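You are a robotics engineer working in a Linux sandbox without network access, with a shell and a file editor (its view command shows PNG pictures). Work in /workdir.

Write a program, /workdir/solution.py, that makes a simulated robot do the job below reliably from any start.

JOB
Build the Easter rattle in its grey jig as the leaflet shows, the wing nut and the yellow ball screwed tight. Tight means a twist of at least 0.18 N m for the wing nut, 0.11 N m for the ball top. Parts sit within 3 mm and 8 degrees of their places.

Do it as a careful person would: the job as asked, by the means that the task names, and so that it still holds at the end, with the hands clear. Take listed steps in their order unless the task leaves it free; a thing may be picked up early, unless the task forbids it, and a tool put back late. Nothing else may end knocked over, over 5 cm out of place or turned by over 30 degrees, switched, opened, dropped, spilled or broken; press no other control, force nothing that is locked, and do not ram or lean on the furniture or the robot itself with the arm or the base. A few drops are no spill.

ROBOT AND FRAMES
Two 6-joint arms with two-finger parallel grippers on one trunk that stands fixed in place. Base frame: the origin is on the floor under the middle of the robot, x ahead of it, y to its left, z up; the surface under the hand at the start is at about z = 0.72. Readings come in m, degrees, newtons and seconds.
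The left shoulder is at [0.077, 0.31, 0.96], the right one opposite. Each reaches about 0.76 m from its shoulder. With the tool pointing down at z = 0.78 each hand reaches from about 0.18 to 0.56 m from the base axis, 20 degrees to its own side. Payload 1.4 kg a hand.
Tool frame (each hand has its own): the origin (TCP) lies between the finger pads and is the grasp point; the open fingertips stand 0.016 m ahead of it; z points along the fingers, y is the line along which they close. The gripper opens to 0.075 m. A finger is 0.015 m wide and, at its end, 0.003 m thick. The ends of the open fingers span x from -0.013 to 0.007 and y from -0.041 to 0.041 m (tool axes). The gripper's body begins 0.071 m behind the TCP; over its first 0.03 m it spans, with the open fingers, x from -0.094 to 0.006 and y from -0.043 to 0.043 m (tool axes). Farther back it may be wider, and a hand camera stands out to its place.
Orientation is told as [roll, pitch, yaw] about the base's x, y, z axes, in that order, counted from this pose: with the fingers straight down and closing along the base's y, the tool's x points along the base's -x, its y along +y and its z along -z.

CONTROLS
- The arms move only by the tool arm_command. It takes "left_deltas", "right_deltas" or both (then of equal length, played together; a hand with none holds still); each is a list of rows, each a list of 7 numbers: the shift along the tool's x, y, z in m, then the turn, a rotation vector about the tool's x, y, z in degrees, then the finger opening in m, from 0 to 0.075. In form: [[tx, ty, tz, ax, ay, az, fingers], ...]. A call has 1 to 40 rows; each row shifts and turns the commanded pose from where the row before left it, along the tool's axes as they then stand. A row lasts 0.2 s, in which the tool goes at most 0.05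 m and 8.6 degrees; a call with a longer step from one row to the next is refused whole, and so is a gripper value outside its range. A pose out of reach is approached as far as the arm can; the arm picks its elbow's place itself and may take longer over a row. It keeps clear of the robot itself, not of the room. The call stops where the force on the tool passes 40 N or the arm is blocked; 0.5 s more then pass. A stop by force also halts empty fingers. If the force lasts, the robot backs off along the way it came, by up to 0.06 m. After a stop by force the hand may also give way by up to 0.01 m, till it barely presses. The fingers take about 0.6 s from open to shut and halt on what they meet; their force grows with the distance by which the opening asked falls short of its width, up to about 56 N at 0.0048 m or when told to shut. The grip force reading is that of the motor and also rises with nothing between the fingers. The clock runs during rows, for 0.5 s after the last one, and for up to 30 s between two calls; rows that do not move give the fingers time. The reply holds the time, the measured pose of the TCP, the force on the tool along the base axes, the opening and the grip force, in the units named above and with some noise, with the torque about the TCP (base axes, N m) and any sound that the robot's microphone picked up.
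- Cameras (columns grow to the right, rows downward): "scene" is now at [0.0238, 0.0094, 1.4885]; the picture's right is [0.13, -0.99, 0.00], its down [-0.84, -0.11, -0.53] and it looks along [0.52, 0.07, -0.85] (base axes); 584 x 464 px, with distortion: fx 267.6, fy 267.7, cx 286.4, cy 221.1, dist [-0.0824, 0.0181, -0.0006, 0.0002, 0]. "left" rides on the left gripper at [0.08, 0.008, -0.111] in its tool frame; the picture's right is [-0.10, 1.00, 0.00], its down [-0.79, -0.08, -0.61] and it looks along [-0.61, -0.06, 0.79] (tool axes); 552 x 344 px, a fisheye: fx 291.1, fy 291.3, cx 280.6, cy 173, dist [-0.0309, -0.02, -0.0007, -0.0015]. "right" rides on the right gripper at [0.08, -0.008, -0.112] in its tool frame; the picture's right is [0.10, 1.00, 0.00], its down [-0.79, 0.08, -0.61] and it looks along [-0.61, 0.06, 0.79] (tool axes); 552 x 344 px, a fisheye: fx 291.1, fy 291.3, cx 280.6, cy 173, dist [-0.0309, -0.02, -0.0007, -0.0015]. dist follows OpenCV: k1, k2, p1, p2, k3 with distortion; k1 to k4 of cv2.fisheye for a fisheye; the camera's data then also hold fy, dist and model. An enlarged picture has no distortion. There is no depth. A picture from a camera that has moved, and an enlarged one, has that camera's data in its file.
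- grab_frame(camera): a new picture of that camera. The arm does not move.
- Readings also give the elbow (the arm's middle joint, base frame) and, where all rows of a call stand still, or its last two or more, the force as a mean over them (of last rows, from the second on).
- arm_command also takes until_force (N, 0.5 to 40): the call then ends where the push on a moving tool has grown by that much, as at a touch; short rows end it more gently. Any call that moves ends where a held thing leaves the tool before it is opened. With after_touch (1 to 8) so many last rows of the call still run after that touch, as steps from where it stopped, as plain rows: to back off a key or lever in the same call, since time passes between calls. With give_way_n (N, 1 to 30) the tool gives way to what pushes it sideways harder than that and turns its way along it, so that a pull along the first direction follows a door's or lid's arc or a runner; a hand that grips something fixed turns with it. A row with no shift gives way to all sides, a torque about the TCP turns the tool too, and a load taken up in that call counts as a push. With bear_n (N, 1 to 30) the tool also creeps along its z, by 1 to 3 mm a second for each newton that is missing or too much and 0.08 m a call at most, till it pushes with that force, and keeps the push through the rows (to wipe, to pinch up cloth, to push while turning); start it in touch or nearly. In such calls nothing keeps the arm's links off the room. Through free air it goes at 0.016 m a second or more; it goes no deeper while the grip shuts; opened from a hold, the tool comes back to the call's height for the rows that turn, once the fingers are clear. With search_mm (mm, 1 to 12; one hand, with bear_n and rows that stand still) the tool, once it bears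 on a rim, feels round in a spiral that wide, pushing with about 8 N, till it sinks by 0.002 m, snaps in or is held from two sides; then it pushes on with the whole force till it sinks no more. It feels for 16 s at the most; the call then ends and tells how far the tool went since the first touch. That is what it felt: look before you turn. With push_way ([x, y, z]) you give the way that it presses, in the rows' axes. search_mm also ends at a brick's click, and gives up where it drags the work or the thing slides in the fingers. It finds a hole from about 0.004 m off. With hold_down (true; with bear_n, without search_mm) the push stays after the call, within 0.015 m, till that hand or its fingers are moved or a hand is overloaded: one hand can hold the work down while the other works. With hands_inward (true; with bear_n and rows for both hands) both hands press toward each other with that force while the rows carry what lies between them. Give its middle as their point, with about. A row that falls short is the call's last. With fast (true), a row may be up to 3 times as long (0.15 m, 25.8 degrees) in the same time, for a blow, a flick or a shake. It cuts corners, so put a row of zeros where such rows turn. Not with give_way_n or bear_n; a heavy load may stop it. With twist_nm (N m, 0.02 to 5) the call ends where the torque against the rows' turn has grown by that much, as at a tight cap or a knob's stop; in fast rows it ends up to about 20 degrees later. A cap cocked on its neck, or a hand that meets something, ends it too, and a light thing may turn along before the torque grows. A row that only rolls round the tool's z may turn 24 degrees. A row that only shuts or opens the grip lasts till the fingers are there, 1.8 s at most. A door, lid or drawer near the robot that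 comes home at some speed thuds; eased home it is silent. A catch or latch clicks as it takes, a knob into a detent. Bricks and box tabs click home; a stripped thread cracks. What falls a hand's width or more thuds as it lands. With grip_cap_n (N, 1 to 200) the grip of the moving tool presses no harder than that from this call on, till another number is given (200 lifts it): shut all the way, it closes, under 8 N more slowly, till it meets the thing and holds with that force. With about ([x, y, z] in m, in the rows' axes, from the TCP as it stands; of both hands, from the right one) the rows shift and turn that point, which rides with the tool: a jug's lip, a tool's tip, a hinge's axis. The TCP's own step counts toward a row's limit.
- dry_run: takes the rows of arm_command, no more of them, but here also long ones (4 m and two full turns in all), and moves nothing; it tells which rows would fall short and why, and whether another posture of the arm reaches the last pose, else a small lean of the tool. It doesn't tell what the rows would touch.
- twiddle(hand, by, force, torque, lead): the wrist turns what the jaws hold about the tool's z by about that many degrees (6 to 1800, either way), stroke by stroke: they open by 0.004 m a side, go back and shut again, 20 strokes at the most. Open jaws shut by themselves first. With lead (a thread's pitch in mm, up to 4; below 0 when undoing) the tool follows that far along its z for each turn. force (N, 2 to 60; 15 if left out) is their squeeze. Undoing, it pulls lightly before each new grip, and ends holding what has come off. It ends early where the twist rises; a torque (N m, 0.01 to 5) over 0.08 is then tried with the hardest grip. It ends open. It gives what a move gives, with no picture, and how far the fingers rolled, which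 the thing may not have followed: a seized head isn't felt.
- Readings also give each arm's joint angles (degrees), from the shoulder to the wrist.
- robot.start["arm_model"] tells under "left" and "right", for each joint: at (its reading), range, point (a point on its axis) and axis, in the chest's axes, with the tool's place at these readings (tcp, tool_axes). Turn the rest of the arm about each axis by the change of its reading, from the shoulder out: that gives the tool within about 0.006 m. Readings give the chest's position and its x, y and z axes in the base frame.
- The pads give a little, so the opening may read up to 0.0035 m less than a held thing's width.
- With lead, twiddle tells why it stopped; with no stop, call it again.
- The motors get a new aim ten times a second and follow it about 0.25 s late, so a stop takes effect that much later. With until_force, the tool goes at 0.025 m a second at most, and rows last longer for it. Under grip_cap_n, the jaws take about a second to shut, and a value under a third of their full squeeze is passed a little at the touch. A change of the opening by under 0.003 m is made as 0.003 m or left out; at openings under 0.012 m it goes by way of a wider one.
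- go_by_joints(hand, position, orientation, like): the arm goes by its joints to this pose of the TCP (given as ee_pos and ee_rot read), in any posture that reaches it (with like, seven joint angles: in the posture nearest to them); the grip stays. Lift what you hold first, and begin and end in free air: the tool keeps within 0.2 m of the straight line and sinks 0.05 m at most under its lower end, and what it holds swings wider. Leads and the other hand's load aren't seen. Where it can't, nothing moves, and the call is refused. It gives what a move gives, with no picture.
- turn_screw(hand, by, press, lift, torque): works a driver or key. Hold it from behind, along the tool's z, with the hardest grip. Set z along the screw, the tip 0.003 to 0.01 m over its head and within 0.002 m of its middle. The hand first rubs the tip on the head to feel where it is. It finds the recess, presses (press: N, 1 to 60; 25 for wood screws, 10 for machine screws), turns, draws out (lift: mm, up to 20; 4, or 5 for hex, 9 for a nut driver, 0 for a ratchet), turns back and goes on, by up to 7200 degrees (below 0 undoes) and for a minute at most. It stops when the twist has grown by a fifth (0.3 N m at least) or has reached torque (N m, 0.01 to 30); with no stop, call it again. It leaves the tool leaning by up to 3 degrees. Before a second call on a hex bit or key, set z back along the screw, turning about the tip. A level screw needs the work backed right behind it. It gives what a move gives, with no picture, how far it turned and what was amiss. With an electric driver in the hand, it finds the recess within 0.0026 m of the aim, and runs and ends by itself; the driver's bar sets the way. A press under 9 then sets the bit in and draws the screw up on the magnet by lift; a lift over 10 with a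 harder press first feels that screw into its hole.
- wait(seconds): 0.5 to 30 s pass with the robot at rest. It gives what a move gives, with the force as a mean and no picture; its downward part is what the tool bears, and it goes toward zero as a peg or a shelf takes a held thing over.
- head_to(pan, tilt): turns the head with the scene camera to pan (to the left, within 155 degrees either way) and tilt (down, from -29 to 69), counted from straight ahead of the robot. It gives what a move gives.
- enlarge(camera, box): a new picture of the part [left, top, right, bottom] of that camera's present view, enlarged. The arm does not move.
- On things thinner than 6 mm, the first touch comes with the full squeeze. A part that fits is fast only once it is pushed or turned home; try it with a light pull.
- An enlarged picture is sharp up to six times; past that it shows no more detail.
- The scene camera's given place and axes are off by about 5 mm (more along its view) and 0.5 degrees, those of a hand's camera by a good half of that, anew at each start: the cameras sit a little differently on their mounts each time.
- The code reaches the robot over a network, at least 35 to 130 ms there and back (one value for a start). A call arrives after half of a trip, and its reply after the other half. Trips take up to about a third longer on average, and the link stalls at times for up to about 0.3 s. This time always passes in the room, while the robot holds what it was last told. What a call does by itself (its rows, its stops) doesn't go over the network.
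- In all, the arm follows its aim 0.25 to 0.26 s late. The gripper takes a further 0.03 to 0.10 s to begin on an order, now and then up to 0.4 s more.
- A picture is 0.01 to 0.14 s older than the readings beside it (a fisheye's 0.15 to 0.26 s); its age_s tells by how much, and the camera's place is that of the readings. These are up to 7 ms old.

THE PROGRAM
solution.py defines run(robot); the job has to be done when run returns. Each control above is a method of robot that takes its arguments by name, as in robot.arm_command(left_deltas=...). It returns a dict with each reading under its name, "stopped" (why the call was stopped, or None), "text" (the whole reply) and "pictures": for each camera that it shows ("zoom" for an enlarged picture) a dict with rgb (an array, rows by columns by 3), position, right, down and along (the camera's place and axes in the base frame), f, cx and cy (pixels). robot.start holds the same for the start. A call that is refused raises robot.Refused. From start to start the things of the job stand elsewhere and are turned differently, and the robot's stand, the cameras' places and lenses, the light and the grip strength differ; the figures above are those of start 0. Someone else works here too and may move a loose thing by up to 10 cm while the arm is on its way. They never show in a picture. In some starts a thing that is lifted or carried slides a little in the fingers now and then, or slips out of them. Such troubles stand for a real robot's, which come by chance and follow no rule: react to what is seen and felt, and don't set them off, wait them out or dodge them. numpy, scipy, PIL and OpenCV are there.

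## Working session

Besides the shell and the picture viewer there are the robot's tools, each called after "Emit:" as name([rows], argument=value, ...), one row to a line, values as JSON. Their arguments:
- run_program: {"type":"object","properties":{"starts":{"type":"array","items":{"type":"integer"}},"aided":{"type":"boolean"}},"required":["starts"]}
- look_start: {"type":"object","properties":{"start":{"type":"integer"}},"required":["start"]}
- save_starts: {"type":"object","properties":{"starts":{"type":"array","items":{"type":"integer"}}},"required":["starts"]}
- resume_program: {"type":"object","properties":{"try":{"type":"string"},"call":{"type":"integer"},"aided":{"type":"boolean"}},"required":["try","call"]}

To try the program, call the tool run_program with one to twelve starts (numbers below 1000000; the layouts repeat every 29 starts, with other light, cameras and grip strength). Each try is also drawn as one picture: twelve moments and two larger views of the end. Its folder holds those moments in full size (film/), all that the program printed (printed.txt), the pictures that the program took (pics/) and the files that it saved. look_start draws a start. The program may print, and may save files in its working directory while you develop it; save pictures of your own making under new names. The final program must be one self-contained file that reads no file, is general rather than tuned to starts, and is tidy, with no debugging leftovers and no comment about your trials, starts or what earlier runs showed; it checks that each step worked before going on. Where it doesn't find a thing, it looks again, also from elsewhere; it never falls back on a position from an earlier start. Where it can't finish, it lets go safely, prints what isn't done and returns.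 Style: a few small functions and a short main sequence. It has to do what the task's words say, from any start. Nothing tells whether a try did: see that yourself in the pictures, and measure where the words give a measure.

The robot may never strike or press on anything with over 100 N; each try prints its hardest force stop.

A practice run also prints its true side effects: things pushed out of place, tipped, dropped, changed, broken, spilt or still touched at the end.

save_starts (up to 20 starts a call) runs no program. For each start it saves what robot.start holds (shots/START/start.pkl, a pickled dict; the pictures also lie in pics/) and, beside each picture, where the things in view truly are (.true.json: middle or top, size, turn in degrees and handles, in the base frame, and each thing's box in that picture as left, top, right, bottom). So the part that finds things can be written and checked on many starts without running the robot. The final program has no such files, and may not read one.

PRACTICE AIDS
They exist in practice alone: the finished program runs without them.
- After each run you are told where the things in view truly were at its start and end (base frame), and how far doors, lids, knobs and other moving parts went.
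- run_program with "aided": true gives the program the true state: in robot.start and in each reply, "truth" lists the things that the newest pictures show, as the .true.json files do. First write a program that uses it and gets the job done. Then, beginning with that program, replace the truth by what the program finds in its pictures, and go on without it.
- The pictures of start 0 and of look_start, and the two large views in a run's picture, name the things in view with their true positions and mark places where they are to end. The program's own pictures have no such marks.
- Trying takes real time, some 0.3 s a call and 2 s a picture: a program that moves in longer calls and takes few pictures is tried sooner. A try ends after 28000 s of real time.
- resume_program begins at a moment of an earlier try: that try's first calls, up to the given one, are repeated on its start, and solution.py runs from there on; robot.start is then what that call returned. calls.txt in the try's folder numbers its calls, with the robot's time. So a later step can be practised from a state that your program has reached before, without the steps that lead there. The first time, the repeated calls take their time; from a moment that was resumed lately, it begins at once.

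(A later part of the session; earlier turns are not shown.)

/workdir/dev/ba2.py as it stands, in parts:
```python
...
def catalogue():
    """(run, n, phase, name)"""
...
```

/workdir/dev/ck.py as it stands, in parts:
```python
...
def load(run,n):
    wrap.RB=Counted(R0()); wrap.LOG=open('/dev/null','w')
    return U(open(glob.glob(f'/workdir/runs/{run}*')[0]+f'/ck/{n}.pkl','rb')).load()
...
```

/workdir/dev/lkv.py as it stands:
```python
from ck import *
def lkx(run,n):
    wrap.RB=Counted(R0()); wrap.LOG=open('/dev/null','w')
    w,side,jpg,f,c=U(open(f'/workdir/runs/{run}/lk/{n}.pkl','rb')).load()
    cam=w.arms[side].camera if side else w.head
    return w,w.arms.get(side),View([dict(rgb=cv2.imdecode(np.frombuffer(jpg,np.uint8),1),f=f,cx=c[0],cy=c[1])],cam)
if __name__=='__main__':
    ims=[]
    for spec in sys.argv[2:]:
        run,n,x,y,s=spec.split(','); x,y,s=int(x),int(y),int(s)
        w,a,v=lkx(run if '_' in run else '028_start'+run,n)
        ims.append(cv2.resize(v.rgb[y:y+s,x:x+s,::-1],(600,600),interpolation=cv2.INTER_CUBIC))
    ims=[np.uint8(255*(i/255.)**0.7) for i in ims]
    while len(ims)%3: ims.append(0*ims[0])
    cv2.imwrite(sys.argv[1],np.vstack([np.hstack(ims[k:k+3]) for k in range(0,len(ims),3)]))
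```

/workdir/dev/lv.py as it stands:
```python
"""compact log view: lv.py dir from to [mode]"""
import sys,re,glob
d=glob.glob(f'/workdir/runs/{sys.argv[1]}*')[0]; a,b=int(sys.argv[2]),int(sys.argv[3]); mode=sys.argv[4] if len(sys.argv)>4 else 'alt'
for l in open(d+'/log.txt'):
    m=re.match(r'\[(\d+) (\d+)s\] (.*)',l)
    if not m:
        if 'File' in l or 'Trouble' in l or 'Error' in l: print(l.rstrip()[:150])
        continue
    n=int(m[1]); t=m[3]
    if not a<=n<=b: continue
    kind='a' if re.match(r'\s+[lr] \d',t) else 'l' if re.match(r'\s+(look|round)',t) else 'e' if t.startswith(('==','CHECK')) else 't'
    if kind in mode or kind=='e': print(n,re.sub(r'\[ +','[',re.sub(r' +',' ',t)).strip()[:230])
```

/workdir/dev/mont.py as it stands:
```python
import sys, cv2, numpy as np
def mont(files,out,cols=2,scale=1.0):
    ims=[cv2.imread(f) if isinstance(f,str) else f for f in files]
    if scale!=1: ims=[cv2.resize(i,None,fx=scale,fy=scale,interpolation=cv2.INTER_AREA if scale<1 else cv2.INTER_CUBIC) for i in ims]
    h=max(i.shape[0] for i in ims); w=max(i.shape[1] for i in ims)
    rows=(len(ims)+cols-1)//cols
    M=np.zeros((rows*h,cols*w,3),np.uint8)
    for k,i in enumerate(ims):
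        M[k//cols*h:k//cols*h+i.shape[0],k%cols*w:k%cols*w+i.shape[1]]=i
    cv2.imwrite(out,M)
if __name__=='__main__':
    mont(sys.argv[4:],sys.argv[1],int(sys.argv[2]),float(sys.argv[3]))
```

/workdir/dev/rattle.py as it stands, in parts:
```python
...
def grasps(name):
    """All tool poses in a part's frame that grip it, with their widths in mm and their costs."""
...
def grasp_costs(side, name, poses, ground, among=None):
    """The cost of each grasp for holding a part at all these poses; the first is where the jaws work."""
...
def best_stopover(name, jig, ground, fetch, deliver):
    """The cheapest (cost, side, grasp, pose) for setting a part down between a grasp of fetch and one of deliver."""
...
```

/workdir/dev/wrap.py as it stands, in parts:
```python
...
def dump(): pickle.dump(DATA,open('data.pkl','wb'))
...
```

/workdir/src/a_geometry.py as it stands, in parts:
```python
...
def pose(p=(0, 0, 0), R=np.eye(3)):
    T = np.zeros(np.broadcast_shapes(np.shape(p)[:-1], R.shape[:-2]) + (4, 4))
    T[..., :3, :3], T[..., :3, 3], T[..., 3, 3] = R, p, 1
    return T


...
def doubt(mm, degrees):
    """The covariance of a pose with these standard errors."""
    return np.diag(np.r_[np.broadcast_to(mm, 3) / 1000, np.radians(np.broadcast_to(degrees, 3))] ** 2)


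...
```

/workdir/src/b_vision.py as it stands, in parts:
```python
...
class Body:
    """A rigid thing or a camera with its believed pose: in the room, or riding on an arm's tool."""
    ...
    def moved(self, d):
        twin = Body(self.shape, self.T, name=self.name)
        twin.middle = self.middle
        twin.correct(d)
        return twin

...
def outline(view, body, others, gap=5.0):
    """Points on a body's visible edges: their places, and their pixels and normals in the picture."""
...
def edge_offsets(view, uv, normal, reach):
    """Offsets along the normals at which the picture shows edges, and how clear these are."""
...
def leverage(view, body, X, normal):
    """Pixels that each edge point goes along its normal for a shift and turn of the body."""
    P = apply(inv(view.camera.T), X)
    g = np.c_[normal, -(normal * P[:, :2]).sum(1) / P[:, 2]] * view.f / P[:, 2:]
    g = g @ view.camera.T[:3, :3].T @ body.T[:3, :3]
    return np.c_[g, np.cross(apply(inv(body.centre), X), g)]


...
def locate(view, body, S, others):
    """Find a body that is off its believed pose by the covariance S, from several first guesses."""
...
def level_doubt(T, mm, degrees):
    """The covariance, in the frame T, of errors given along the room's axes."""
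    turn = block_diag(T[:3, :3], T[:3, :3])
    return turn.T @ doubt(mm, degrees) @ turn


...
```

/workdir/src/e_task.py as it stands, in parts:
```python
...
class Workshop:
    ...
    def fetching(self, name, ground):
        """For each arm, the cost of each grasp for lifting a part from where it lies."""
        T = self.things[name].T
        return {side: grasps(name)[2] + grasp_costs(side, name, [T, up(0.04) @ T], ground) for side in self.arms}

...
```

```bash
cd /workdir/dev; cat ck.py; python lv.py 028_start9 16 36 alt; python lv.py 028_start11 657 735 alt | cut -c1-200
```

```text
import wrap,glob,sys,pickle
from wrap import *
class R0: start=None; Refused=Exception
def load(run,n):
    wrap.RB=Counted(R0()); wrap.LOG=open('/dev/null','w')
    return U(open(glob.glob(f'/workdir/runs/{run}*')[0]+f'/ck/{n}.pkl','rb')).load()
def cks(run): return sorted(int(f.split('/')[-1][:-4]) for f in glob.glob(f'/workdir/runs/{run}*/ck/*.pkl'))
if __name__=='__main__':
  for run in sys.argv[1:]:
    for n in cks(run):
        w,x=load(run,n)
        for a in w.arms.values():
            if abs(a.read[1,3])<0.45: print(n,a.name[0],'tool-read',np.r_[(a.tool-a.read)[:3,3]*1000,np.degrees(rotvec(a.tool[:3,:3]@a.read[:3,:3].T))],'off',np.degrees(a.errors[:6]),'give',np.degrees(a.errors[7:11]),'base',a.errors[12:15]*1000,round(np.degrees(a.errors[15]),1),'cam',md(twist(inv(a.mount)@a.camera.local)),'jig',w.things['jig'].T[:3,3]*1000)
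def lk(run,n):
    """state before look n, the arm, and the view"""
    wrap.RB=Counted(R0()); wrap.LOG=open('/dev/null','w')
    w,side,jpg,f,c=U(open(glob.glob(f'/workdir/runs/{run}*')[0]+f'/lk/{n}.pkl','rb')).load()
    a=w.arms[side]; return w,a,View([dict(rgb=cv2.imdecode(np.frombuffer(jpg,np.uint8),1),f=f,cx=c[0],cy=c[1])],a.camera)
16 search painted 62.4 [0. 0. 1.]
16 search block 81.2 [0. 0. 1.]
16 search ball 90.9 [0. 0. 1.]
16 search rack 76.3 [0. 0. 1.]
16 search plain 58.0 [0. 0. 1.]
16 search cog 53.8 [0. 0. 1.]
16 search nut 33.3 [0. 1. 0.]
16 look head jig 0.82 9.7/0.6; jig 0.83 0.2/0.1; painted 0.88 1.6/0.3; block 0.94 0.1/0.0; ball 0.99 0.0/0.0; rack 0.91 0.7/0.1; handle 0.58 0.5/0.4; reed 0.92 0.1/0.1; plain 0.82 3.7/0.1; rest 0.67 0.4/0.3; cog 0.77 0.0/0.0; nut 0.6
16 == scout handle
16 == plan nut
16 == pick left nut 1825
17 l 1 at [197. 508.2 969.7] lead [0.7 1. 0.6 0.1 -0.1 0. ] F [0.3 -0.9 -0.6] M [-3. 4. 4.] w54.0 g0
18 l 20 at [629. 48.1 841.8] lead [-1.9 0.6 -2.3 0. 0.2 0.1] F [-2. 1.3 0.6] M [0. 0. 1.] w54.0 g0
19 l 1 at [626.5 49.4 820. ] lead [0.6 -0.7 4.5 -0.4 -0.6 0. ] F [4.2 -2.6 -1.3] M [3. 7. -2.] w54.0 g0
20 round fingers 0.60 1.4/0.1; nut 0.69 12.3/3.0
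21 l 3 at [627.9 49. 771.5] lead [-1. -0.9 0.5 0.1 0.2 -0.4] F [-1.2 1. -0.4] M [-2. -3. 2.] w42.0 g0
22 look f1112 fingers 0.63 0.3/0.2; nut 0.66 2.2/0.4
23 l 2 at [627.2 49. 752.8] lead [-0.5 -1. -0.8 0.1 -0. -0.4] F [0.7 -0.4 0.2] M [0. 1. 1.] w42.0 g0
24 look f1101 fingers 0.75 0.3/0.3; nut 0.71 0.8/0.2
25 l 1 at [628.1 48.8 740.6] lead [-1.3 -0.8 -2.5 0.1 0.1 -0.4] F [-2.5 1.1 0.4] M [-1. 3. 3.] w42.0 g0
26 l 1 at [628.3 47.9 738.3] lead [-2.4 -0.6 -3.7 0.1 0.2 -0.3] F [-1. 0.7 0.4] M [-2. 1. 1.] w42.0 g0
27 l 1 at [627.4 47.7 736. ] lead [-2.5 -0.4 -2.2 0.2 0.2 -0.3] F [12. -4.7 -2.1] M [4. 6. -6.] w42.0 g0
28 l 1 at [627.3 48. 735.1] lead [-2.9 -0.5 -0.6 0.1 0.2 -0.3] F [3.4 -1.9 0.7] M [4. 9. 5.] w42.0 g0
29 l 1 at [626.6 48.5 735.4] lead [-2.6 -1.1 0.5 0.2 0.3 -0.3] F [3.1 -0.5 0.4] M [-2. 0. -2.] w42.0 g0
30 l 0 at [625.3 48.9 736.7] lead [-1.3 -1.5 -0.7 -0.2 0.1 -0.2] F [1. -0.9 0.1] M [4. -2. -1.] w0.0 g38
31 l 0 at [625.2 48.6 736.3] lead [-1.2 -1.2 -0.3 -0.1 0.2 -0.2] F [2. -0.8 -0.4] M [1. -1. -2.] w42.2 g0
31 == scout nut
32 l 6 at [627.1 49.2 847.4] lead [-1.9 -0.7 -2.5 0.2 0.5 -0.1] F [-0.2 -0.2 -0.5] M [-1. -5. 0.] w75.0 g0
33 l 14 at [536.6 147. 922.4] lead [0.2 -0.6 1.6 -0.3 0.2 0.4] F [1. -0.7 -1.1] M [5. 1. 3.] w75.0 g0
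34 l 4 at [536.7 145.9 858.5] lead [0.2 0.4 -2. -0.2 0.6 0.3] F [6.1 0.6 -0.4] M [1. -1. -9.] w75.0 g0
35 round fingers 0.65 0.3/0.1; jig 0.71 6.0/0.3
35 search nut 22.5 [0.3 0.9 0. ]
35 CHECKPOINT 35 step
35 == plan handle
35 == pick right handle 343
36 l 4 at [533.4 147.7 927.7] lead [0.6 0.4 -3.6 0. 0.5 -0. ] F [-3.9 0.1 -1.2] M [-1. -7. -1.] w75.0 g0
657 lookH f1308 jig 0.71 0.1/0.0; plain 0.90 0.3/0.2; block 0.94 0.1/0.0; cog 0.50 0.2/0.3; painted 0.73 0.6/0.8
657 inspect painted 2.3 3.1 [2.6 0.3 -2.3 -0.9 -3.3 -0.2]
657 CHECKPOINT 657 step
657 CHECKPOINT 657 done painted
657 == plan nut
657 == pick left nut 728
658 l 2 at [563.6 147.9 905.8] lead [0.9 2.1 -0.3 -0.2 -0.1 0.1] F [2.9 0.2 0.1] M [-1. 3. -1.] w55.1 g0
659 l 20 at [501.5 22.7 906.4] lead [-0.3 1.8 -0.9 0. -0.1 -0.4] F [1.3 -1.1 -0.3] M [-4. 2. 3.] w55.1 g0
660 l 4 at [502.3 22. 845. ] lead [-1.2 2.6 -6.6 0.2 0.3 -0.2] F [-0.4 -1.5 0.3] M [0. 0. 3.] w55.1 g0
661 round fingers 0.63 0.1/0.1; jig 0.36 5.2/1.0; rack 0.61 3.6/0.4
662 l 4 at [501.6 22.1 776.5] lead [-0.5 2.4 -4.8 -0.1 0.2 -0.1] F [-1.3 0.1 0.7] M [0. 2. 3.] w42.9 g0
663 look f1037 nut* 0.73(0.12) 14.3/2.0
664 l 2 at [499.2 35.2 759.2] lead [-1.7 2.4 -6.4 0.3 0.7 -0.3] F [3.3 -3.3 -2.3] M [4. 5. 1.] w42.9 g0
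665 look f1056 fingers 0.61 0.3/0.2; nut 0.70 1.6/0.3
666 l 2 at [499.7 35.3 744.3] lead [-2. 2.3 -5.8 0.2 0.6 -0.1] F [0.1 -1.2 0. ] M [0. -1. 1.] w42.9 g0
667 l 1 at [499.5 36.5 740. ] lead [-3.4 2.8 -7.2 0.3 0.8 -0.2] F [2.3 -1.9 -0.2] M [4. 5. 5.] w42.9 g1
668 l 1 at [499.2 36.4 739.8] lead [-4.4 3.7 -8.6 0.5 1. -0.1] F [0.1 -0.5 0.4] M [1. 7. 2.] w42.9 g0
669 l 1 at [499.1 36.4 739.7] lead [-5.4 4.5 -9.2 0.7 1.2 -0.1] F [-0.7 -0.8 1.2] M [0. 1. 3.] w42.9 g0
670 l 1 at [499. 36.6 739.8] lead [-6.3 5.2 -9.3 0.8 1.5 -0.1] F [0.9 -0.2 0.9] M [2. 1. 4.] w42.9 g0
671 l 0 at [493.5 32.2 739.6] lead [-0.6 9.4 -9.2 0.7 0.6 0.7] F [-2.4 -0.3 3.1] M [4. 9. -6.] w0.0 g43
672 l 0 at [495.1 34.1 740.1] lead [-2.3 7.6 -9.6 0.9 0.9 0.3] F [-1. -0.2 1.5] M [-6. 3. -6.] w43.3 g0
672 == scout nut
673 l 9 at [495.3 33.6 905.2] lead [-0.1 0.4 0.6 -0.1 -0.2 0.3] F [0.7 0.7 -1.2] M [2. 0. -3.] w75.1 g0
674 l 19 at [435.4 159.5 922. ] lead [0.4 1.2 -4.3 -0.4 0.8 0.3] F [-1.3 0.6 0.3] M [2. -4. -1.] w75.1 g0
675 l 3 at [436.1 159.1 873.5] lead [-0.3 1.6 -5.1 -0.4 0.8 0.2] F [1.7 -0.7 0.7] M [4. 0. -4.] w75.1 g0
676 round fingers 0.66 0.1/0.1; jig 0.35 6.2/0.4; rack 0.96 2.8/0.1
676 search nut 13.0 [0. 1. 0.]
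676 CHECKPOINT 676 step
676 == plan nut
676 == TROUBLE no grasp reaches the nut
676 CHECKPOINT 676 trouble
676 == recover
676 == survey
677 l 3 at [433.1 155.2 917.4] lead [1.4 0.1 0.4 -0.1 -0.2 0.1] F [0.9 0.2 -1.2] M [3. -4. 2.] w75.1 g0
678 l 18 at [169.9 524.2 970.7] lead [0. 0.6 -0.7 0.3 0.4 -0.2] F [0.4 0.9 -0.6] M [-1. -2. 0.] w75.1 g0
679 l 1 at [169.9 524.2 970.7] lead [0. 0.6 -0.7 0.3 0.4 -0.2] F [0.6 1.6 0.5] M [-1. 1. 3.] w75.1 g0
687 lost nut
687 search nut 14.5 [-0.3 0.9 0. ]
687 look head jig 0.75 0.1/0.2; ball 1.00 0.2/0.0; rack 0.93 1.6/0.4; rest 0.82 1.6/0.2; nut 0.42 1.4/0.8; nut 0.60 0.0/0.3 missing set()
687 == plan nut
687 == pick left nut 1306
688 l 1 at [170.1 523.3 971.5] lead [0.1 1.3 -0.8 0.1 0.3 -0. ] F [1.4 1.1 0.6] M [2. 2. 0.] w55.1 g0
689 l 24 at [516.4 15.3 912.5] lead [-0.3 1.1 -5.6 0.3 0.2 -0. ] F [-0.3 0. 0.4] M [1. 6. -3.] w55.1 g0
690 l 5 at [517.1 14.8 835.9] lead [-1.2 1.8 -7.1 0.7 0.5 -0.1] F [0.6 -0.6 1.2] M [-1. 1. 2.] w55.1 g0
691 round fingers 0.63 0.1/0.1; jig 0.50 3.9/0.6
692 l 4 at [516.9 13.8 777.7] lead [-1. 2.8 -6. 0.3 0.7 -0. ] F [2.6 -2.6 0.6] M [-2. 7. 2.] w42.9 g0
693 look f1064 nut* 0.68(0.37) 8.0/4.8
693 CHECKPOINT 693 step
693 == plan nut
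693 == pick left nut 1307
694 l 7 at [516. 14. 907.6] lead [0.4 0.1 -0.4 -0.2 -0.1 0.3] F [-7.6 8.4 -1.6] M [-7. -1. -2.] w55.1 g0
695 l 7 at [511.1 16. 906.7] lead [-0.9 -0.8 0.7 -0.4 -0.1 -0.1] F [2.3 -1.9 0.4] M [1. 0. -6.] w55.1 g0
696 l 4 at [511.7 14. 834.8] lead [-1.4 1.2 -6.6 0.1 0.5 -0.2] F [0. 0.4 0.5] M [4. 0. -7.] w55.1 g0
697 round fingers 0.64 0.1/0.1; jig 0.51 0.9/0.7; nut 0.62 1.6/0.3
698 l 3 at [512.5 13.3 782. ] lead [-1.5 1.5 -7. 0.2 0.6 -0.2] F [-0.9 0.1 0.3] M [0. 4. 1.] w42.9 g0
699 look f1045 nut 0.69 1.6/0.2
700 l 2 at [513.7 12.5 763.3] lead [-3.1 2.3 -8.1 0.4 0.9 -0.3] F [-0.1 -0.6 1.2] M [-1. 2. 0.] w42.9 g0
701 look f1032 fingers 0.77 0.1/0.2; nut 0.69 1.3/0.1
702 l 2 at [512.5 13.6 747.8] lead [-2.2 0.8 -6.6 0.2 0.4 -0.2] F [-1.8 1.2 0.3] M [1. 1. 2.] w42.9 g0
703 l 1 at [511.8 14.1 742.4] lead [-3.1 1.1 -7.6 0.4 0.6 -0.2] F [-0.6 -0.2 -0.2] M [1. 2. 2.] w42.9 g0
704 l 1 at [510.4 13.8 740.9] lead [-2.8 1.7 -7.7 0.3 0.6 -0.2] F [1.7 -0.8 1. ] M [2. 0. -1.] w42.9 g0
705 l 1 at [510.4 14. 740.7] lead [-3. 2.1 -7.6 0.3 0.6 -0.2] F [0.7 0.1 0.1] M [3. 3. -3.] w42.9 g0
706 l 0 at [513.2 10.1 748.8] lead [-5.9 6.1 -15.6 0.8 1.9 0.3] F [-7.7 5.4 4.6] M [-2. -14. 7.] w14.8 g56
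707 l 0 at [512. 10.7 744.3] lead [-4.6 5.4 -11.2 0.5 1.3 0.1] F [-0.1 -0.1 2.1] M [5. -6. -1.] w42.5 g0
707 == scout nut
708 l 9 at [512.8 10.2 907.5] lead [-0.5 0.2 0.8 -0.4 -0.4 0.2] F [2.6 -0.8 0.5] M [2. -1. 3.] w74.7 g0
709 l 32 at [432.6 47.9 921.4] lead [-0.6 0.6 -2.3 -0.3 0.4 -0.4] F [-0.8 0.6 0.2] M [4. 3. 0.] w74.7 g0
710 l 3 at [432.7 47.7 875.8] lead [-0.6 0.9 -6. 0. 0.8 -0.4] F [0.2 -0.7 -0.3] M [0. -1. 5.] w74.7 g0
711 round fingers 0.64 0.1/0.0; jig 0.72 4.2/0.2; rack 0.96 1.1/0.1
711 search nut 21.9 [0. 0. 1.]
711 CHECKPOINT 711 step
711 == plan nut
711 == pick right nut 1412
712 l 3 at [431.3 44.9 919.1] lead [0.4 1.1 0.4 -0.3 -0.2 -0. ] F [-0.1 0. -1.5] M [-3. -4. -2.] w74.7 g0
714 l 25 at [170.5 524.5 970.9] lead [-0.5 0.3 -0.8 -0.2 0.1 0.2] F [1.6 1.9 0.6] M [4. 2. -3.] w74.7 g0
715 l 1 at [170.5 524.5 970.9] lead [-0.5 0.3 -0.8 -0.2 0.1 0.2] F [0.5 0.8 0.3] M [-1. 3. -1.] w74.7 g0
716 r 1 at [234.4 -478.9 970.2] lead [-0.3 -0.4 0. -0.1 -0.1 -0.1] F [-0.4 -0.3 -0.1] M [2. 0. 1.] w55.1 g0
717 r 19 at [515.6 -3.1 908.1] lead [0.4 0.3 -1.5 -0.1 -0.4 -0. ] F [-2.6 -1.6 -0.2] M [-1. -1. -3.] w55.1 g0
718 r 4 at [517.2 -1.8 832.7] lead [-1.3 -1. -4. -0.2 -0.2 -0. ] F [-2. 0.7 0.5] M [-5. 4. -4.] w55.1 g0
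719 round fingers 0.60 2.6/0.2; jig 0.60 4.3/3.5; nut 0.70 0.5/0.3
720 r 3 at [514.7 -2.4 775.8] lead [1.4 -0.5 -1. 0.2 -0.5 -0.2] F [-1. -1.3 0.6] M [-2. 1. -3.] w42.9 g0
721 look f1031 fingers 0.63 0.1/0.2; nut* 0.65(0.55) 4.4/6.7
722 r 1 at [515.4 -4.7 759.2] lead [1. -2.1 -2.6 -0.4 -0.2 0.1] F [-1.4 -0.6 1.7] M [-2. 4. -4.] w42.9 g0
723 look f1022 fingers 0.70 0.6/0.3
724 r 1 at [514.9 -5.1 744.9] lead [1.5 -1.6 -2.2 -0.4 -0.4 0. ] F [-2.8 -1.5 0.7] M [-4. 4. -1.] w42.9 g0
725 r 1 at [515.9 -6.2 742.1] lead [1.6 -1.6 -2.6 -0.4 -0.4 0. ] F [-1.8 -0.3 0.4] M [-3. 2. -1.] w42.9 g0
726 r 0 at [522.4 -0.2 752.4] lead [-5. -7.5 -12.9 -1.6 1. -0.3] F [-0.9 -0.1 2.3] M [6. -2. -3.] w0.0 g43
727 r 0 at [519.5 -4.2 746. ] lead [-2.1 -3.6 -6.5 -0.8 0.5 -0. ] F [-0.8 -0.6 1. ] M [2. -2. 0.] w43.3 g0
727 == scout nut
728 r 9 at [519.9 -4.5 903.6] lead [-0.3 0.3 3.7 0.2 -0.8 0.1] F [0.4 -0.4 -0.9] M [0. 0. -1.] w43.3 g0
729 r 19 at [236.1 -480.1 969.7] lead [-2.6 0.1 0.3 -0.3 -0.3 -0.1] F [1.2 -1.5 1. ] M [-4. 0. 4.] w43.3 g0
730 r 1 at [236.1 -480.1 969.7] lead [-2.6 0.1 0.3 -0.3 -0.3 -0.1] F [1. -0.4 0.4] M [-2. -6. 1.] w43.3 g0
731 l 1 at [170.7 523.9 971.8] lead [0.1 0.9 -0.9 -0.1 0.1 0.1] F [0.4 0.9 0.9] M [2. 2. 1.] w74.7 g0
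732 l 23 at [504.5 6.6 915.5] lead [0. 1. -5.6 -0.1 0.5 -0. ] F [-1.5 0.9 -0.1] M [1. -3. -2.] w74.7 g0
733 l 2 at [505.7 5.6 886.4] lead [-1.2 2.1 -6.7 0.2 0.7 0. ] F [-5.7 2.2 -0.2] M [0. -4. -1.] w74.7 g0
734 round fingers 0.68 0.1/0.1; jig 0.42 2.7/0.7; rack 0.95 1.5/0.6
734 search nut 16.1 [0. 0. 1.]
734 CHECKPOINT 734 step
734 == plan nut
734 == pick left nut 749
735 l 2 at [506.7 6.8 909.2] lead [0.2 0.6 1.3 -0.1 -0.3 0.1] F [0.3 0.7 -1.1] M [-2. -5. 0.] w54.8 g0
```

```bash
cd /workdir/runs; python ../dev/mont.py /tmp/m.png 3 1.0 028_start9/ov/0020.jpg 028_start9/ov/0024.jpg 028_start9/ov/0035.jpg 028_start11/ov/0661.jpg 028_start11/ov/0665.jpg 028_start11/ov/0701.jpg; python -c "
from PIL import Image; print(Image.open('/tmp/m.png').size)"
```

```text
(1656, 1104)
```

View /tmp/m.png

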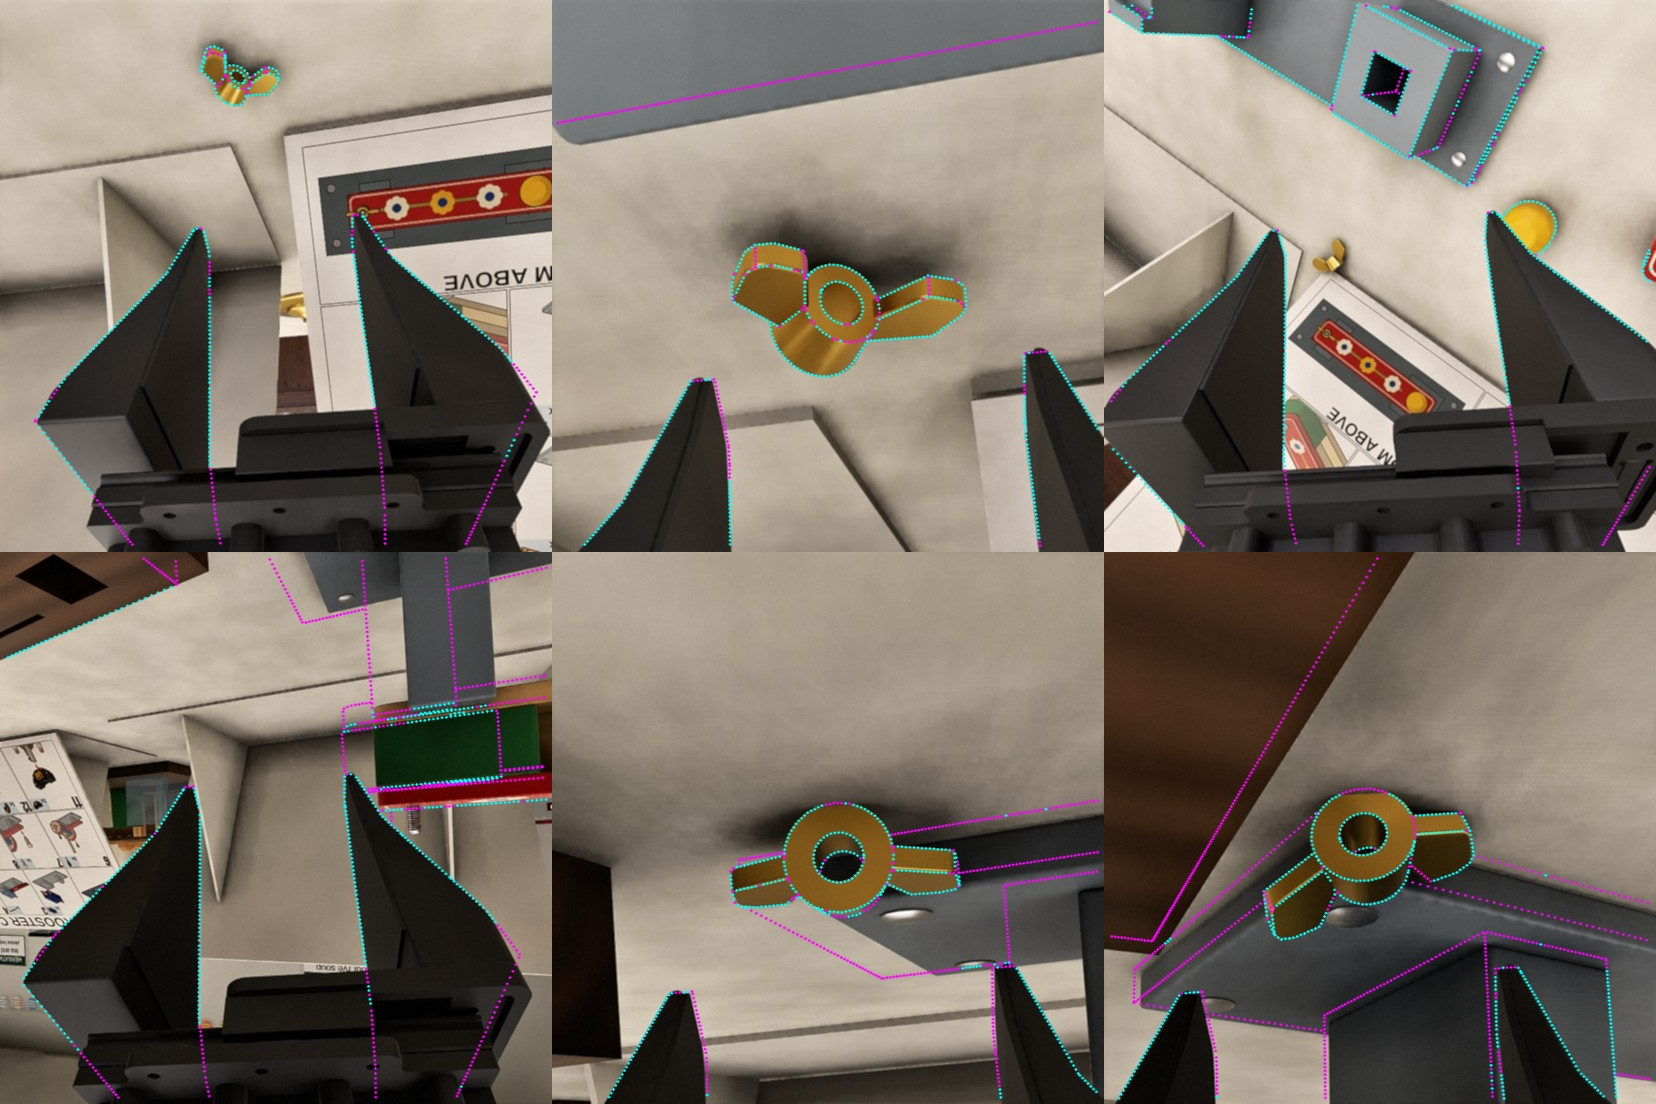

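```bash
cd /workdir/runs; for d in 028_*; do echo $d $(tail -1 $d/printed.txt | cut -c1-100) $(tail -1 $d/log.txt | cut -c1-20); done; python -c "import mujoco" ; python -c "import numba"; which gcc cc; ls 028_start9
```

```text
028_start0 done 4 real 866s cpu 91s [491 566s] CHECKPOIN
028_start1 done 6 real 1899s cpu 193s [932 1165s] l 1 a
028_start10 done 6 real 2238s cpu 240s [1015 1106s] r 1
028_start11 done 6 real 1985s cpu 205s [908 1086s] l 1 a
028_start13 trouble 662 the painted does not go into its place [693 728s] round f
028_start2 trouble 746 no grasp reaches the reed [781 808s] round f
028_start3 done 4 real 1670s cpu 164s
028_start4 done 6 real 2521s cpu 254s [1099 1309s] r 1
028_start5 done 6 real 3531s cpu 272s [1260 1464s] l 1
028_start6 done 6 real 3080s cpu 281s [1184 1434s] r 1
028_start8 done 6 real 3724s cpu 291s [1495 1857s] l 1
028_start9 done 5 real 3493s cpu 303s [1377 1849s] l 1
calls.txt
ck
data.pkl
film.png
lk
log.txt
ov
printed.txt
solution.pyTraceback (most recent call last):
  File "<string>", line 1, in <module>
    import numba
ModuleNotFoundError: No module named 'numba'
which: no gcc in (/usr/local/sbin:/usr/local/bin:/usr/sbin:/usr/bin:/sbin:/bin)
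which: no cc in (/usr/local/sbin:/usr/local/bin:/usr/sbin:/usr/bin:/sbin:/bin)
```

```bash
cd /workdir/dev; cat > t20.py <<'EOF'
from ck import *
w,x=load('028_start9',195)
name='plain'
print(w.things['plain'].T[:3,3], yaw(w.things['plain'].T), w.things['jig'].T[:3,3])
earlier, own = ORDER[:ORDER.index(name)], grasps(name)[2]
fetch = w.fetching(name, w.ground(name))
seats, entry = w.seats(name), up(SEATS[name][2] / 1000 + 0.006)
ground, sure = w.ground(name, *earlier, fitted=earlier), np.flatnonzero(own < MAKESHIFT)
at_seat = {s: np.array([grasp_costs(s, name, [G, entry @ G], ground, sure) for G in seats]) for s in w.arms}
for s in fetch: print(s, fetch[s].min(), at_seat[s].min(), (own+at_seat[s]).min(), (fetch[s]+at_seat[s]).min())
deliver = {s: own + at_seat[s].min(0) for s in w.arms}
print(best_stopover(name, w.things['jig'].T, w.ground(name, fitted=earlier), fetch, deliver))
EOF
time python t20.py
```

```text
[0.4 0.3 0.7] -59.43762536558409 [0.5 0.1 0.7]
1 0.64 0.21065428839626638 0.4444444444444444 inf
-1 4.520601041737826 0.2500000000000001 0.44444444444444353 inf
(np.float64(3.0306715339218155), 1, np.int32(1298), array([[ 0.4,  0.9, -0. ,  0.4],
       [-0.9,  0.4, -0. ,  0.3],
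       [-0. ,  0. ,  1. ,  0.7],
       [ 0. ,  0. ,  0. ,  1. ]]))
real	0m3.737s
user	0m4.479s
sys	0m0.232s
```

```bash
cd /workdir/dev; python lv.py 028_start4 505 521 alt | cut -c1-200; python lv.py 028_start11 546 563 alt | cut -c1-200;  python lv.py 028_start6 1170 1182 alt | cut -c1-200; grep -h -o "left the tool.*\|slip.\{0,60\}\|thud.\{0,30\}" ../runs/028_*/log.txt ../runs/023_*/log.txt | sort | uniq -c; grep -c "stopped" ../runs/028_*/log.txt | tr '\n' ' '; grep -h "TROUBLE" ../runs/02[3-8]_*/log.txt | cut -d' ' -f5- | sort | uniq -c
```

```text
505 l 2 at [458.1 416. 771.1] lead [-1.3 0.2 -3.9 0.2 0.3 0.1] F [1.9 0.5 0.3] M [-2. 4. 0.] w51.7 g0
506 look f496 fingers 0.83 0.1/0.0; painted 0.88 2.2/0.1
507 l 1 at [457.2 415.9 756.1] lead [-0.1 -0.4 -2.9 0.2 0.3 -0. ] F [0.5 0.3 0.3] M [-2. 0. 0.] w51.7 g0
508 l 1 at [457.7 416. 752.2] lead [-0.7 -0.8 -2.9 0.2 0.3 -0. ] F [3.3 1.1 0.1] M [-2. 2. 0.] w51.7 g0
509 l 0 at [456.8 416. 750.8] lead [0.3 -0.8 -1.5 0. 0.1 0. ] F [-0.1 0.8 -0.2] M [3. 0. -4.] w38.8 g59
510 l 2 at [454.6 416.1 778. ] lead [0. 0. 0. 0. 0. 0.] F [-0.1 -0.1 0.4] M [2. 4. 0.] w0.0 g45 stopped in row 7 (left hand): the held thing left the tool; the commanded pose is now the measured one
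510 == TROUBLE the left arm was stopped: stopped in row 7 (left hand): the held thing left the tool; the commanded pose is now the measured one
510 CHECKPOINT 510 trouble
510 == recover
510 == survey
511 l 7 at [453. 416.6 903.8] lead [1.7 -0.5 3.1 0.1 -0.5 -0.1] F [0.9 -0.5 -0.9] M [0. 0. 3.] w0.0 g45
512 l 15 at [183.9 518.3 969. ] lead [0.5 -1.5 1. -0.4 -0.1 -0.3] F [0.7 1.1 1.5] M [5. 2. 3.] w0.0 g45
513 l 1 at [183.9 518.3 969. ] lead [0.5 -1.5 1. -0.4 -0.1 -0.3] F [0.7 2.1 1.8] M [2. 1. 6.] w0.0 g45
521 search painted 30.9 [0. 0. 1.]
521 look head jig 0.75 0.3/0.1; ball 0.99 0.7/0.0; rack 0.93 1.1/0.2; rest 0.60 1.1/0.6; nut 0.60 0.4/0.1; painted 0.83 0.1/0.0; painted 0.84 0.1/0.0 missing set()
521 == plan painted
521 == pick left painted 1383
546 l 1 at [392.9 487.5 751.3] lead [-0.4 -1. -3.1 0.1 0.1 0. ] F [-1.2 -0.7 1.1] M [-6. -2. -3.] w52.2 g0
547 l 1 at [392.6 487.6 747.5] lead [-0.6 -1.9 -3.2 0.1 0.2 -0. ] F [0.5 -0.2 1. ] M [0. 1. -2.] w52.2 g0
548 l 1 at [392. 486.3 746.6] lead [-0.2 -1.4 -2.5 0.1 0.1 0. ] F [-0.4 1.6 0.2] M [-2. -1. 2.] w52.2 g0
549 l 0 at [392. 485.9 745.7] lead [-0.2 -1. -1.6 0.1 0.1 -0.2] F [-0.7 -0.7 0.9] M [-6. 2. -2.] w39.2 g56
550 l 2 at [390.8 484.3 776.4] lead [1.4 1.7 4.2 0.4 -0.4 0.1] F [-3.4 -3.1 -0.2] M [-1. -6. 1.] w39.2 g56
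551 look f380 painted 0.72 0.8/2.1
551 CHECKPOINT 551 picked
551 == thread_on left
552 l 7 at [390.4 483.8 854.2] lead [0. 0. 0. 0. 0. 0.] F [-1.1 -0.5 -2.1] M [4. -3. 3.] w0.0 g40 stopped in row 5 (left hand): the held thing left the tool; the commanded pose is now the measured one
552 == TROUBLE the left arm was stopped: stopped in row 5 (left hand): the held thing left the tool; the commanded pose is now the measured one
552 CHECKPOINT 552 trouble
552 == recover
552 == survey
553 l 3 at [390.5 483.6 902.4] lead [0.2 0.4 2.7 0.4 -0.4 -0.1] F [0.3 1.4 -0.8] M [3. 0. 4.] w0.0 g40
554 l 16 at [171. 524.2 968.7] lead [-1. 0.7 1.3 0.2 0.1 -0.3] F [1.4 1.3 0.4] M [-3. -4. 1.] w0.0 g41
555 l 1 at [171. 524.2 968.7] lead [-1. 0.7 1.3 0.2 0.1 -0.3] F [0.8 1.2 0.9] M [1. -2. 2.] w0.0 g40
563 search painted 25.5 [0. 0. 1.]
563 look head jig 0.74 0.2/0.0; ball 1.00 0.1/0.0; rack 0.92 2.0/0.6; rest 0.63 2.1/0.4; nut 0.68 0.4/0.2; painted 0.83 0.0/0.0; painted 0.83 0.0/0.0 missing set()
563 == plan painted
563 == pick left painted 1282
1170 r 1 at [503.4 -39.4 877.4] lead [0.4 -0.7 -0.6 0.1 0.1 -0.2] F [-0.4 0.6 0. ] M [-1. 2. 0.] w42.9 g0
1171 r 1 at [502. -40.2 874.2] lead [1.2 -0.3 1.2 0.2 -0.2 -0.1] F [0.8 2. 0.5] M [1. -1. -2.] w42.9 g0
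1172 r 0 at [501.8 -40.4 874.3] lead [1.4 -0.1 1.1 0.2 -0.3 -0.2] F [-2. -1.4 -0.9] M [1. -8. -5.] w31.8 g53
1173 r 2 at [500.2 -40.8 901.7] lead [1. 0. 7.8 0.2 -0.6 0.2] F [-1. 0.1 -3.9] M [-3. -3. -7.] w31.8 g54
1174 look f1038 nut 0.62 2.0/1.0
1174 CHECKPOINT 1174 picked
1174 == thread_on right
1175 r 1 at [499.5 -40.8 905.5] lead [-0.1 -0.3 6.7 0. -0.2 0.3] F [-3.8 -2. -2.5] M [-1. -6. -7.] w31.8 g54
1176 r 14 at [507.6 -43.7 909. ] lead [-1. 0.1 2.8 0.1 -0.2 0.3] F [2.2 1.1 -0.6] M [-2. -2. 2.] w31.8 g54
1177 r 1 at [507.6 -43.7 909. ] lead [-1. 0.1 2.8 0.1 -0.2 0.3] F [2.1 1.1 -0.2] M [0. -2. 4.] w31.8 g54
1178 round fingers 0.54 0.1/0.1; nut! 0.25 0.1/0.1; jig! 0.28 1.0/0.6
1179 r 1 at [506. -43.8 888.8] lead [0.6 0.2 2. 0.1 -0.2 0.2] F [1.8 1.4 -0.2] M [-4. 3. 1.] w31.8 g54
1180 look f967 nut!* 0.28(0.17) 4.1/38.8; block! 0.07 3.6/0.4; painted! 0.15 3.0/1.5; plain! 0.17 4.3/1.0
1181 lookH f1252 jig 0.83 0.0/0.1; block! 0.07 0.1/0.1; painted! 0.29 1.4/0.3; plain! 0.02 0.1/0.0
1181 == TROUBLE the nut does not show in the hand
1181 CHECKPOINT 1181 trouble
1182 r 2 at [504.2 -44.8 906.1] lead [1.2 0.6 5.9 0.4 -0.4 -0. ] F [-0.5 -1. -1.2] M [0. -3. 3.] w31.8 g54
      3 left the tool; the commanded pose is now the measured one
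      3 left the tool; the commanded pose is now the measured one  
../runs/028_start0/log.txt:0 ../runs/028_start1/log.txt:0 ../runs/028_start10/log.txt:2 ../runs/028_start11/log.txt:2 ../runs/028_start13/log.txt:0 ../runs/028_start2/log.txt:0 ../runs/028_start3/log.txt:0 ../runs/028_start4/log.txt:2 ../runs/028_start5/log.txt:0 ../runs/028_start6/log.txt:0 ../runs/028_start8/log.txt:0 ../runs/028_start9/log.txt:0       2 no grasp reaches the block
      6 no grasp reaches the nut
      1 no grasp reaches the painted
      4 no grasp reaches the reed
      1 the block does not go into its place
      1 the left arm was stopped: stopped in row 5 (left hand): the held thing left the tool; the commanded pose is now the measured one
      1 the left arm was stopped: stopped in row 7 (left hand): the held thing left the tool; the commanded pose is now the measured one
     11 the nut does not go into its place
      2 the nut does not show in its place
      1 the nut does not show in the hand
      4 the nut is not where it should be
      3 the nut was not found
      7 the painted does not go into its place
      3 the plain does not go into its place
      1 the reed does not show in the hand
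      1 the right arm was stopped: stopped in row 4 (right hand): the held thing left the tool; the commanded pose is now the measured one
      1 the right arm was stopped: stopped in row 9 (right hand): the arm was blocked; the commanded pose is now the measured one
```

```bash
cd /workdir/dev; cat > t21.py <<'EOF'
"""scores of true fits and of fits after the belief was displaced"""
from ba2 import *
import random
random.seed(int(sys.argv[1])); C=[c for c in catalogue() if c[0].startswith('028') and c[2]!='scoutR']
groups={}
for c in C: groups.setdefault((c[2],c[3]),[]).append(c)
pick=[c for k,g in groups.items() for c in random.sample(g,min(len(g),dict(pick=10,thread_on=10,inspect=8,screw=10,pickR=4,thread_onR=3).get(k[0],1)))]
def stats(v,b,o):
    X,uv,n=outline(v,b,o)
    if len(X)<12: return None
    J=leverage(v,b,X,n); at,clear=edge_offsets(v,uv,n,5)
    m=(np.minimum(2*clear,1)*np.exp(-.5*(at/1.2)**2)).max(1)
    return np.float32(J),np.float32(m),np.float32(n)
out=[]; rng=np.random.default_rng(0); t0=time.time()
for run,n,phase,name in pick:
    w,a,v=lkx(run,n)
    if name not in w.things: continue
    bodies=[*w.things.values(),a.jaws]
    for k in [name]+(BESIDE[name] if phase in('thread_on','inspect','screw') else []):
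        b=w.things[k]; o=[x for x in bodies if x is not b]
        if len(outline(v,b,o)[0])<20: continue
        s,d,_=locate(v,b,doubt(2,1),o); true=b.moved(d); st=stats(v,true,o)
        if st is None: continue
        fal=[]
        if k==name and s>.45:
            for kind in ('long','any'):
                r_=rng.uniform(.025,.09); an=rng.uniform(0,6.28) if kind=='any' else rng.choice([0,np.pi])+rng.normal()*.1
                f=Body(b.shape,pose(rz(yaw(true.T))@[r_*np.cos(an),r_*np.sin(an),0])@true.T,name=k)
                s2,d2,_=locate(v,f,level_doubt(f.T,(6,6,2),(2,2,6)),o); g=f.moved(d2)
                if norm((g.centre-true.centre)[:3,3])>.006 and stats(v,g,o): fal.append((kind,s2,stats(v,g,o)))
        out.append((run,n,phase,name,k,s,st,fal))
pickle.dump(out,open(f'/tmp/t21_{sys.argv[1]}.pkl','wb')); print(len(out),time.time()-t0)
EOF
OMP_NUM_THREADS=1 python t21.py 1 & OMP_NUM_THREADS=1 python t21.py 2; wait
```

```text
504 276.38738346099854
503 280.8685839176178
```

```bash
cd /workdir/dev; python lv.py 028_start8 1188 1492 t | grep -v CHECK | cut -c1-130 | awk 'NR%1==0' | sed -n 1,75p
```

```text
1188 inspect nut 3.6 1.0 [-0.4 0.6 -3.6 -0.3 -1.9 0. ]
1188 == screw nut
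1195 inspect nut 3.9 1.0 [0.6 -0.5 -3.9 -0.9 -2.1 0. ]
1198 inspect nut 3.8 1.0 [0.8 0.5 -3.8 -1.2 -2.3 0. ]
1206 inspect nut 7.2 2.2 [-1.7 0.1 -7.2 -0.9 -2. 0. ]
1214 inspect nut 6.2 0.6 [0.4 -0.2 -6.2 0.4 -1.8 0. ]
1221 inspect nut 7.1 1.0 [-0.6 -0.1 -7.1 -1. -1.8 -0. ]
1230 inspect nut 7.3 0.8 [-0.4 -0.2 -7.3 -1.4 -1.7 0. ]
1239 inspect nut 6.1 0.8 [0.1 0.5 -6.1 -0.8 -1.9 -0. ]
1247 inspect nut 6.0 0.7 [-0.2 0.2 -6. -0.9 -1.9 0. ]
1255 inspect nut 4.8 0.6 [0.3 0.5 -4.8 -0.5 -1.8 -0. ]
1264 inspect nut 4.5 0.6 [-0.1 0.1 -4.5 -0.9 -1.7 0. ]
1268 piece 95 93 7.0
1273 inspect nut 4.1 0.8 [0.5 0.5 -4.1 -0.4 -1.5 -0. ]
1281 inspect nut 4.0 0.6 [-0.1 0.1 -4. -0.8 -1.8 0. ]
1290 inspect nut 4.1 0.3 [0.2 -0.1 -4.1 -0.6 -1.7 -0. ]
1299 inspect nut 4.1 0.6 [-0.3 -0.2 -4.1 -0.7 -1.4 0. ]
1308 inspect nut 3.9 0.6 [-0.3 0.1 -3.9 -0.1 -1.4 -0. ]
1316 inspect nut 3.8 0.4 [-0.1 -0.1 -3.8 -0.6 -1.4 0. ]
1324 inspect nut 3.5 1.3 [1.2 0.5 -3.5 -0.2 -0.5 -0. ]
1333 inspect nut 3.0 0.9 [0.4 0.5 -3. -1.1 -0.3 -0. ]
1341 piece 75 74 7.0
1348 inspect nut 3.2 0.9 [0.8 0.1 -3.2 -1.1 0.4 0. ]
1361 inspect nut 2.6 1.0 [0.8 0.1 -2.6 -1.7 0.5 -0. ]
1377 inspect nut 2.4 0.7 [0.3 0.1 -2.4 -1.5 0.9 0. ]
1389 inspect nut 1.9 0.6 [0.3 -0. -1.9 -1.8 1.1 -0. ]
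1403 inspect nut 1.3 0.5 [0.2 -0.1 -1.3 -1.9 1.1 0. ]
1411 inspect nut 2.0 1.3 [0.1 0.8 -2. -2.1 1.4 0. ]
1419 inspect nut 2.1 0.9 [0.2 0.1 -2.1 -2.3 1.9 0. ]
1435 inspect nut 1.8 4.9 [4.5 -0.6 -1.8 -1.9 -3.3 0.1]
1449 inspect nut 6.6 5.4 [4.8 2.1 -6.6 0.5 -1.7 0. ]
1457 inspect nut 10.3 6.6 [5.9 2.6 -10.3 -0.8 -2.1 0. ]
1465 inspect nut 12.8 11.3 [10.2 4.3 -12.8 0.3 1.4 -0. ]
1469 piece 92 90 10.0
1470 piece 94 93 19.0
1471 piece 97 95 17.0
1472 piece 99 97 25.0
1473 piece 102 100 14.0
1477 inspect nut 12.1 10.2 [8.6 4.6 -12.1 1.1 2.8 0. ]
1481 piece 2 2 7.0
1482 piece 5 4 9.0
1484 piece 82 79 70.0
1485 piece 84 81 74.0
1486 piece 87 84 69.0
1487 piece 89 86 73.0
1488 piece 92 89 73.0
1492 == TROUBLE the nut does not show in its place
```

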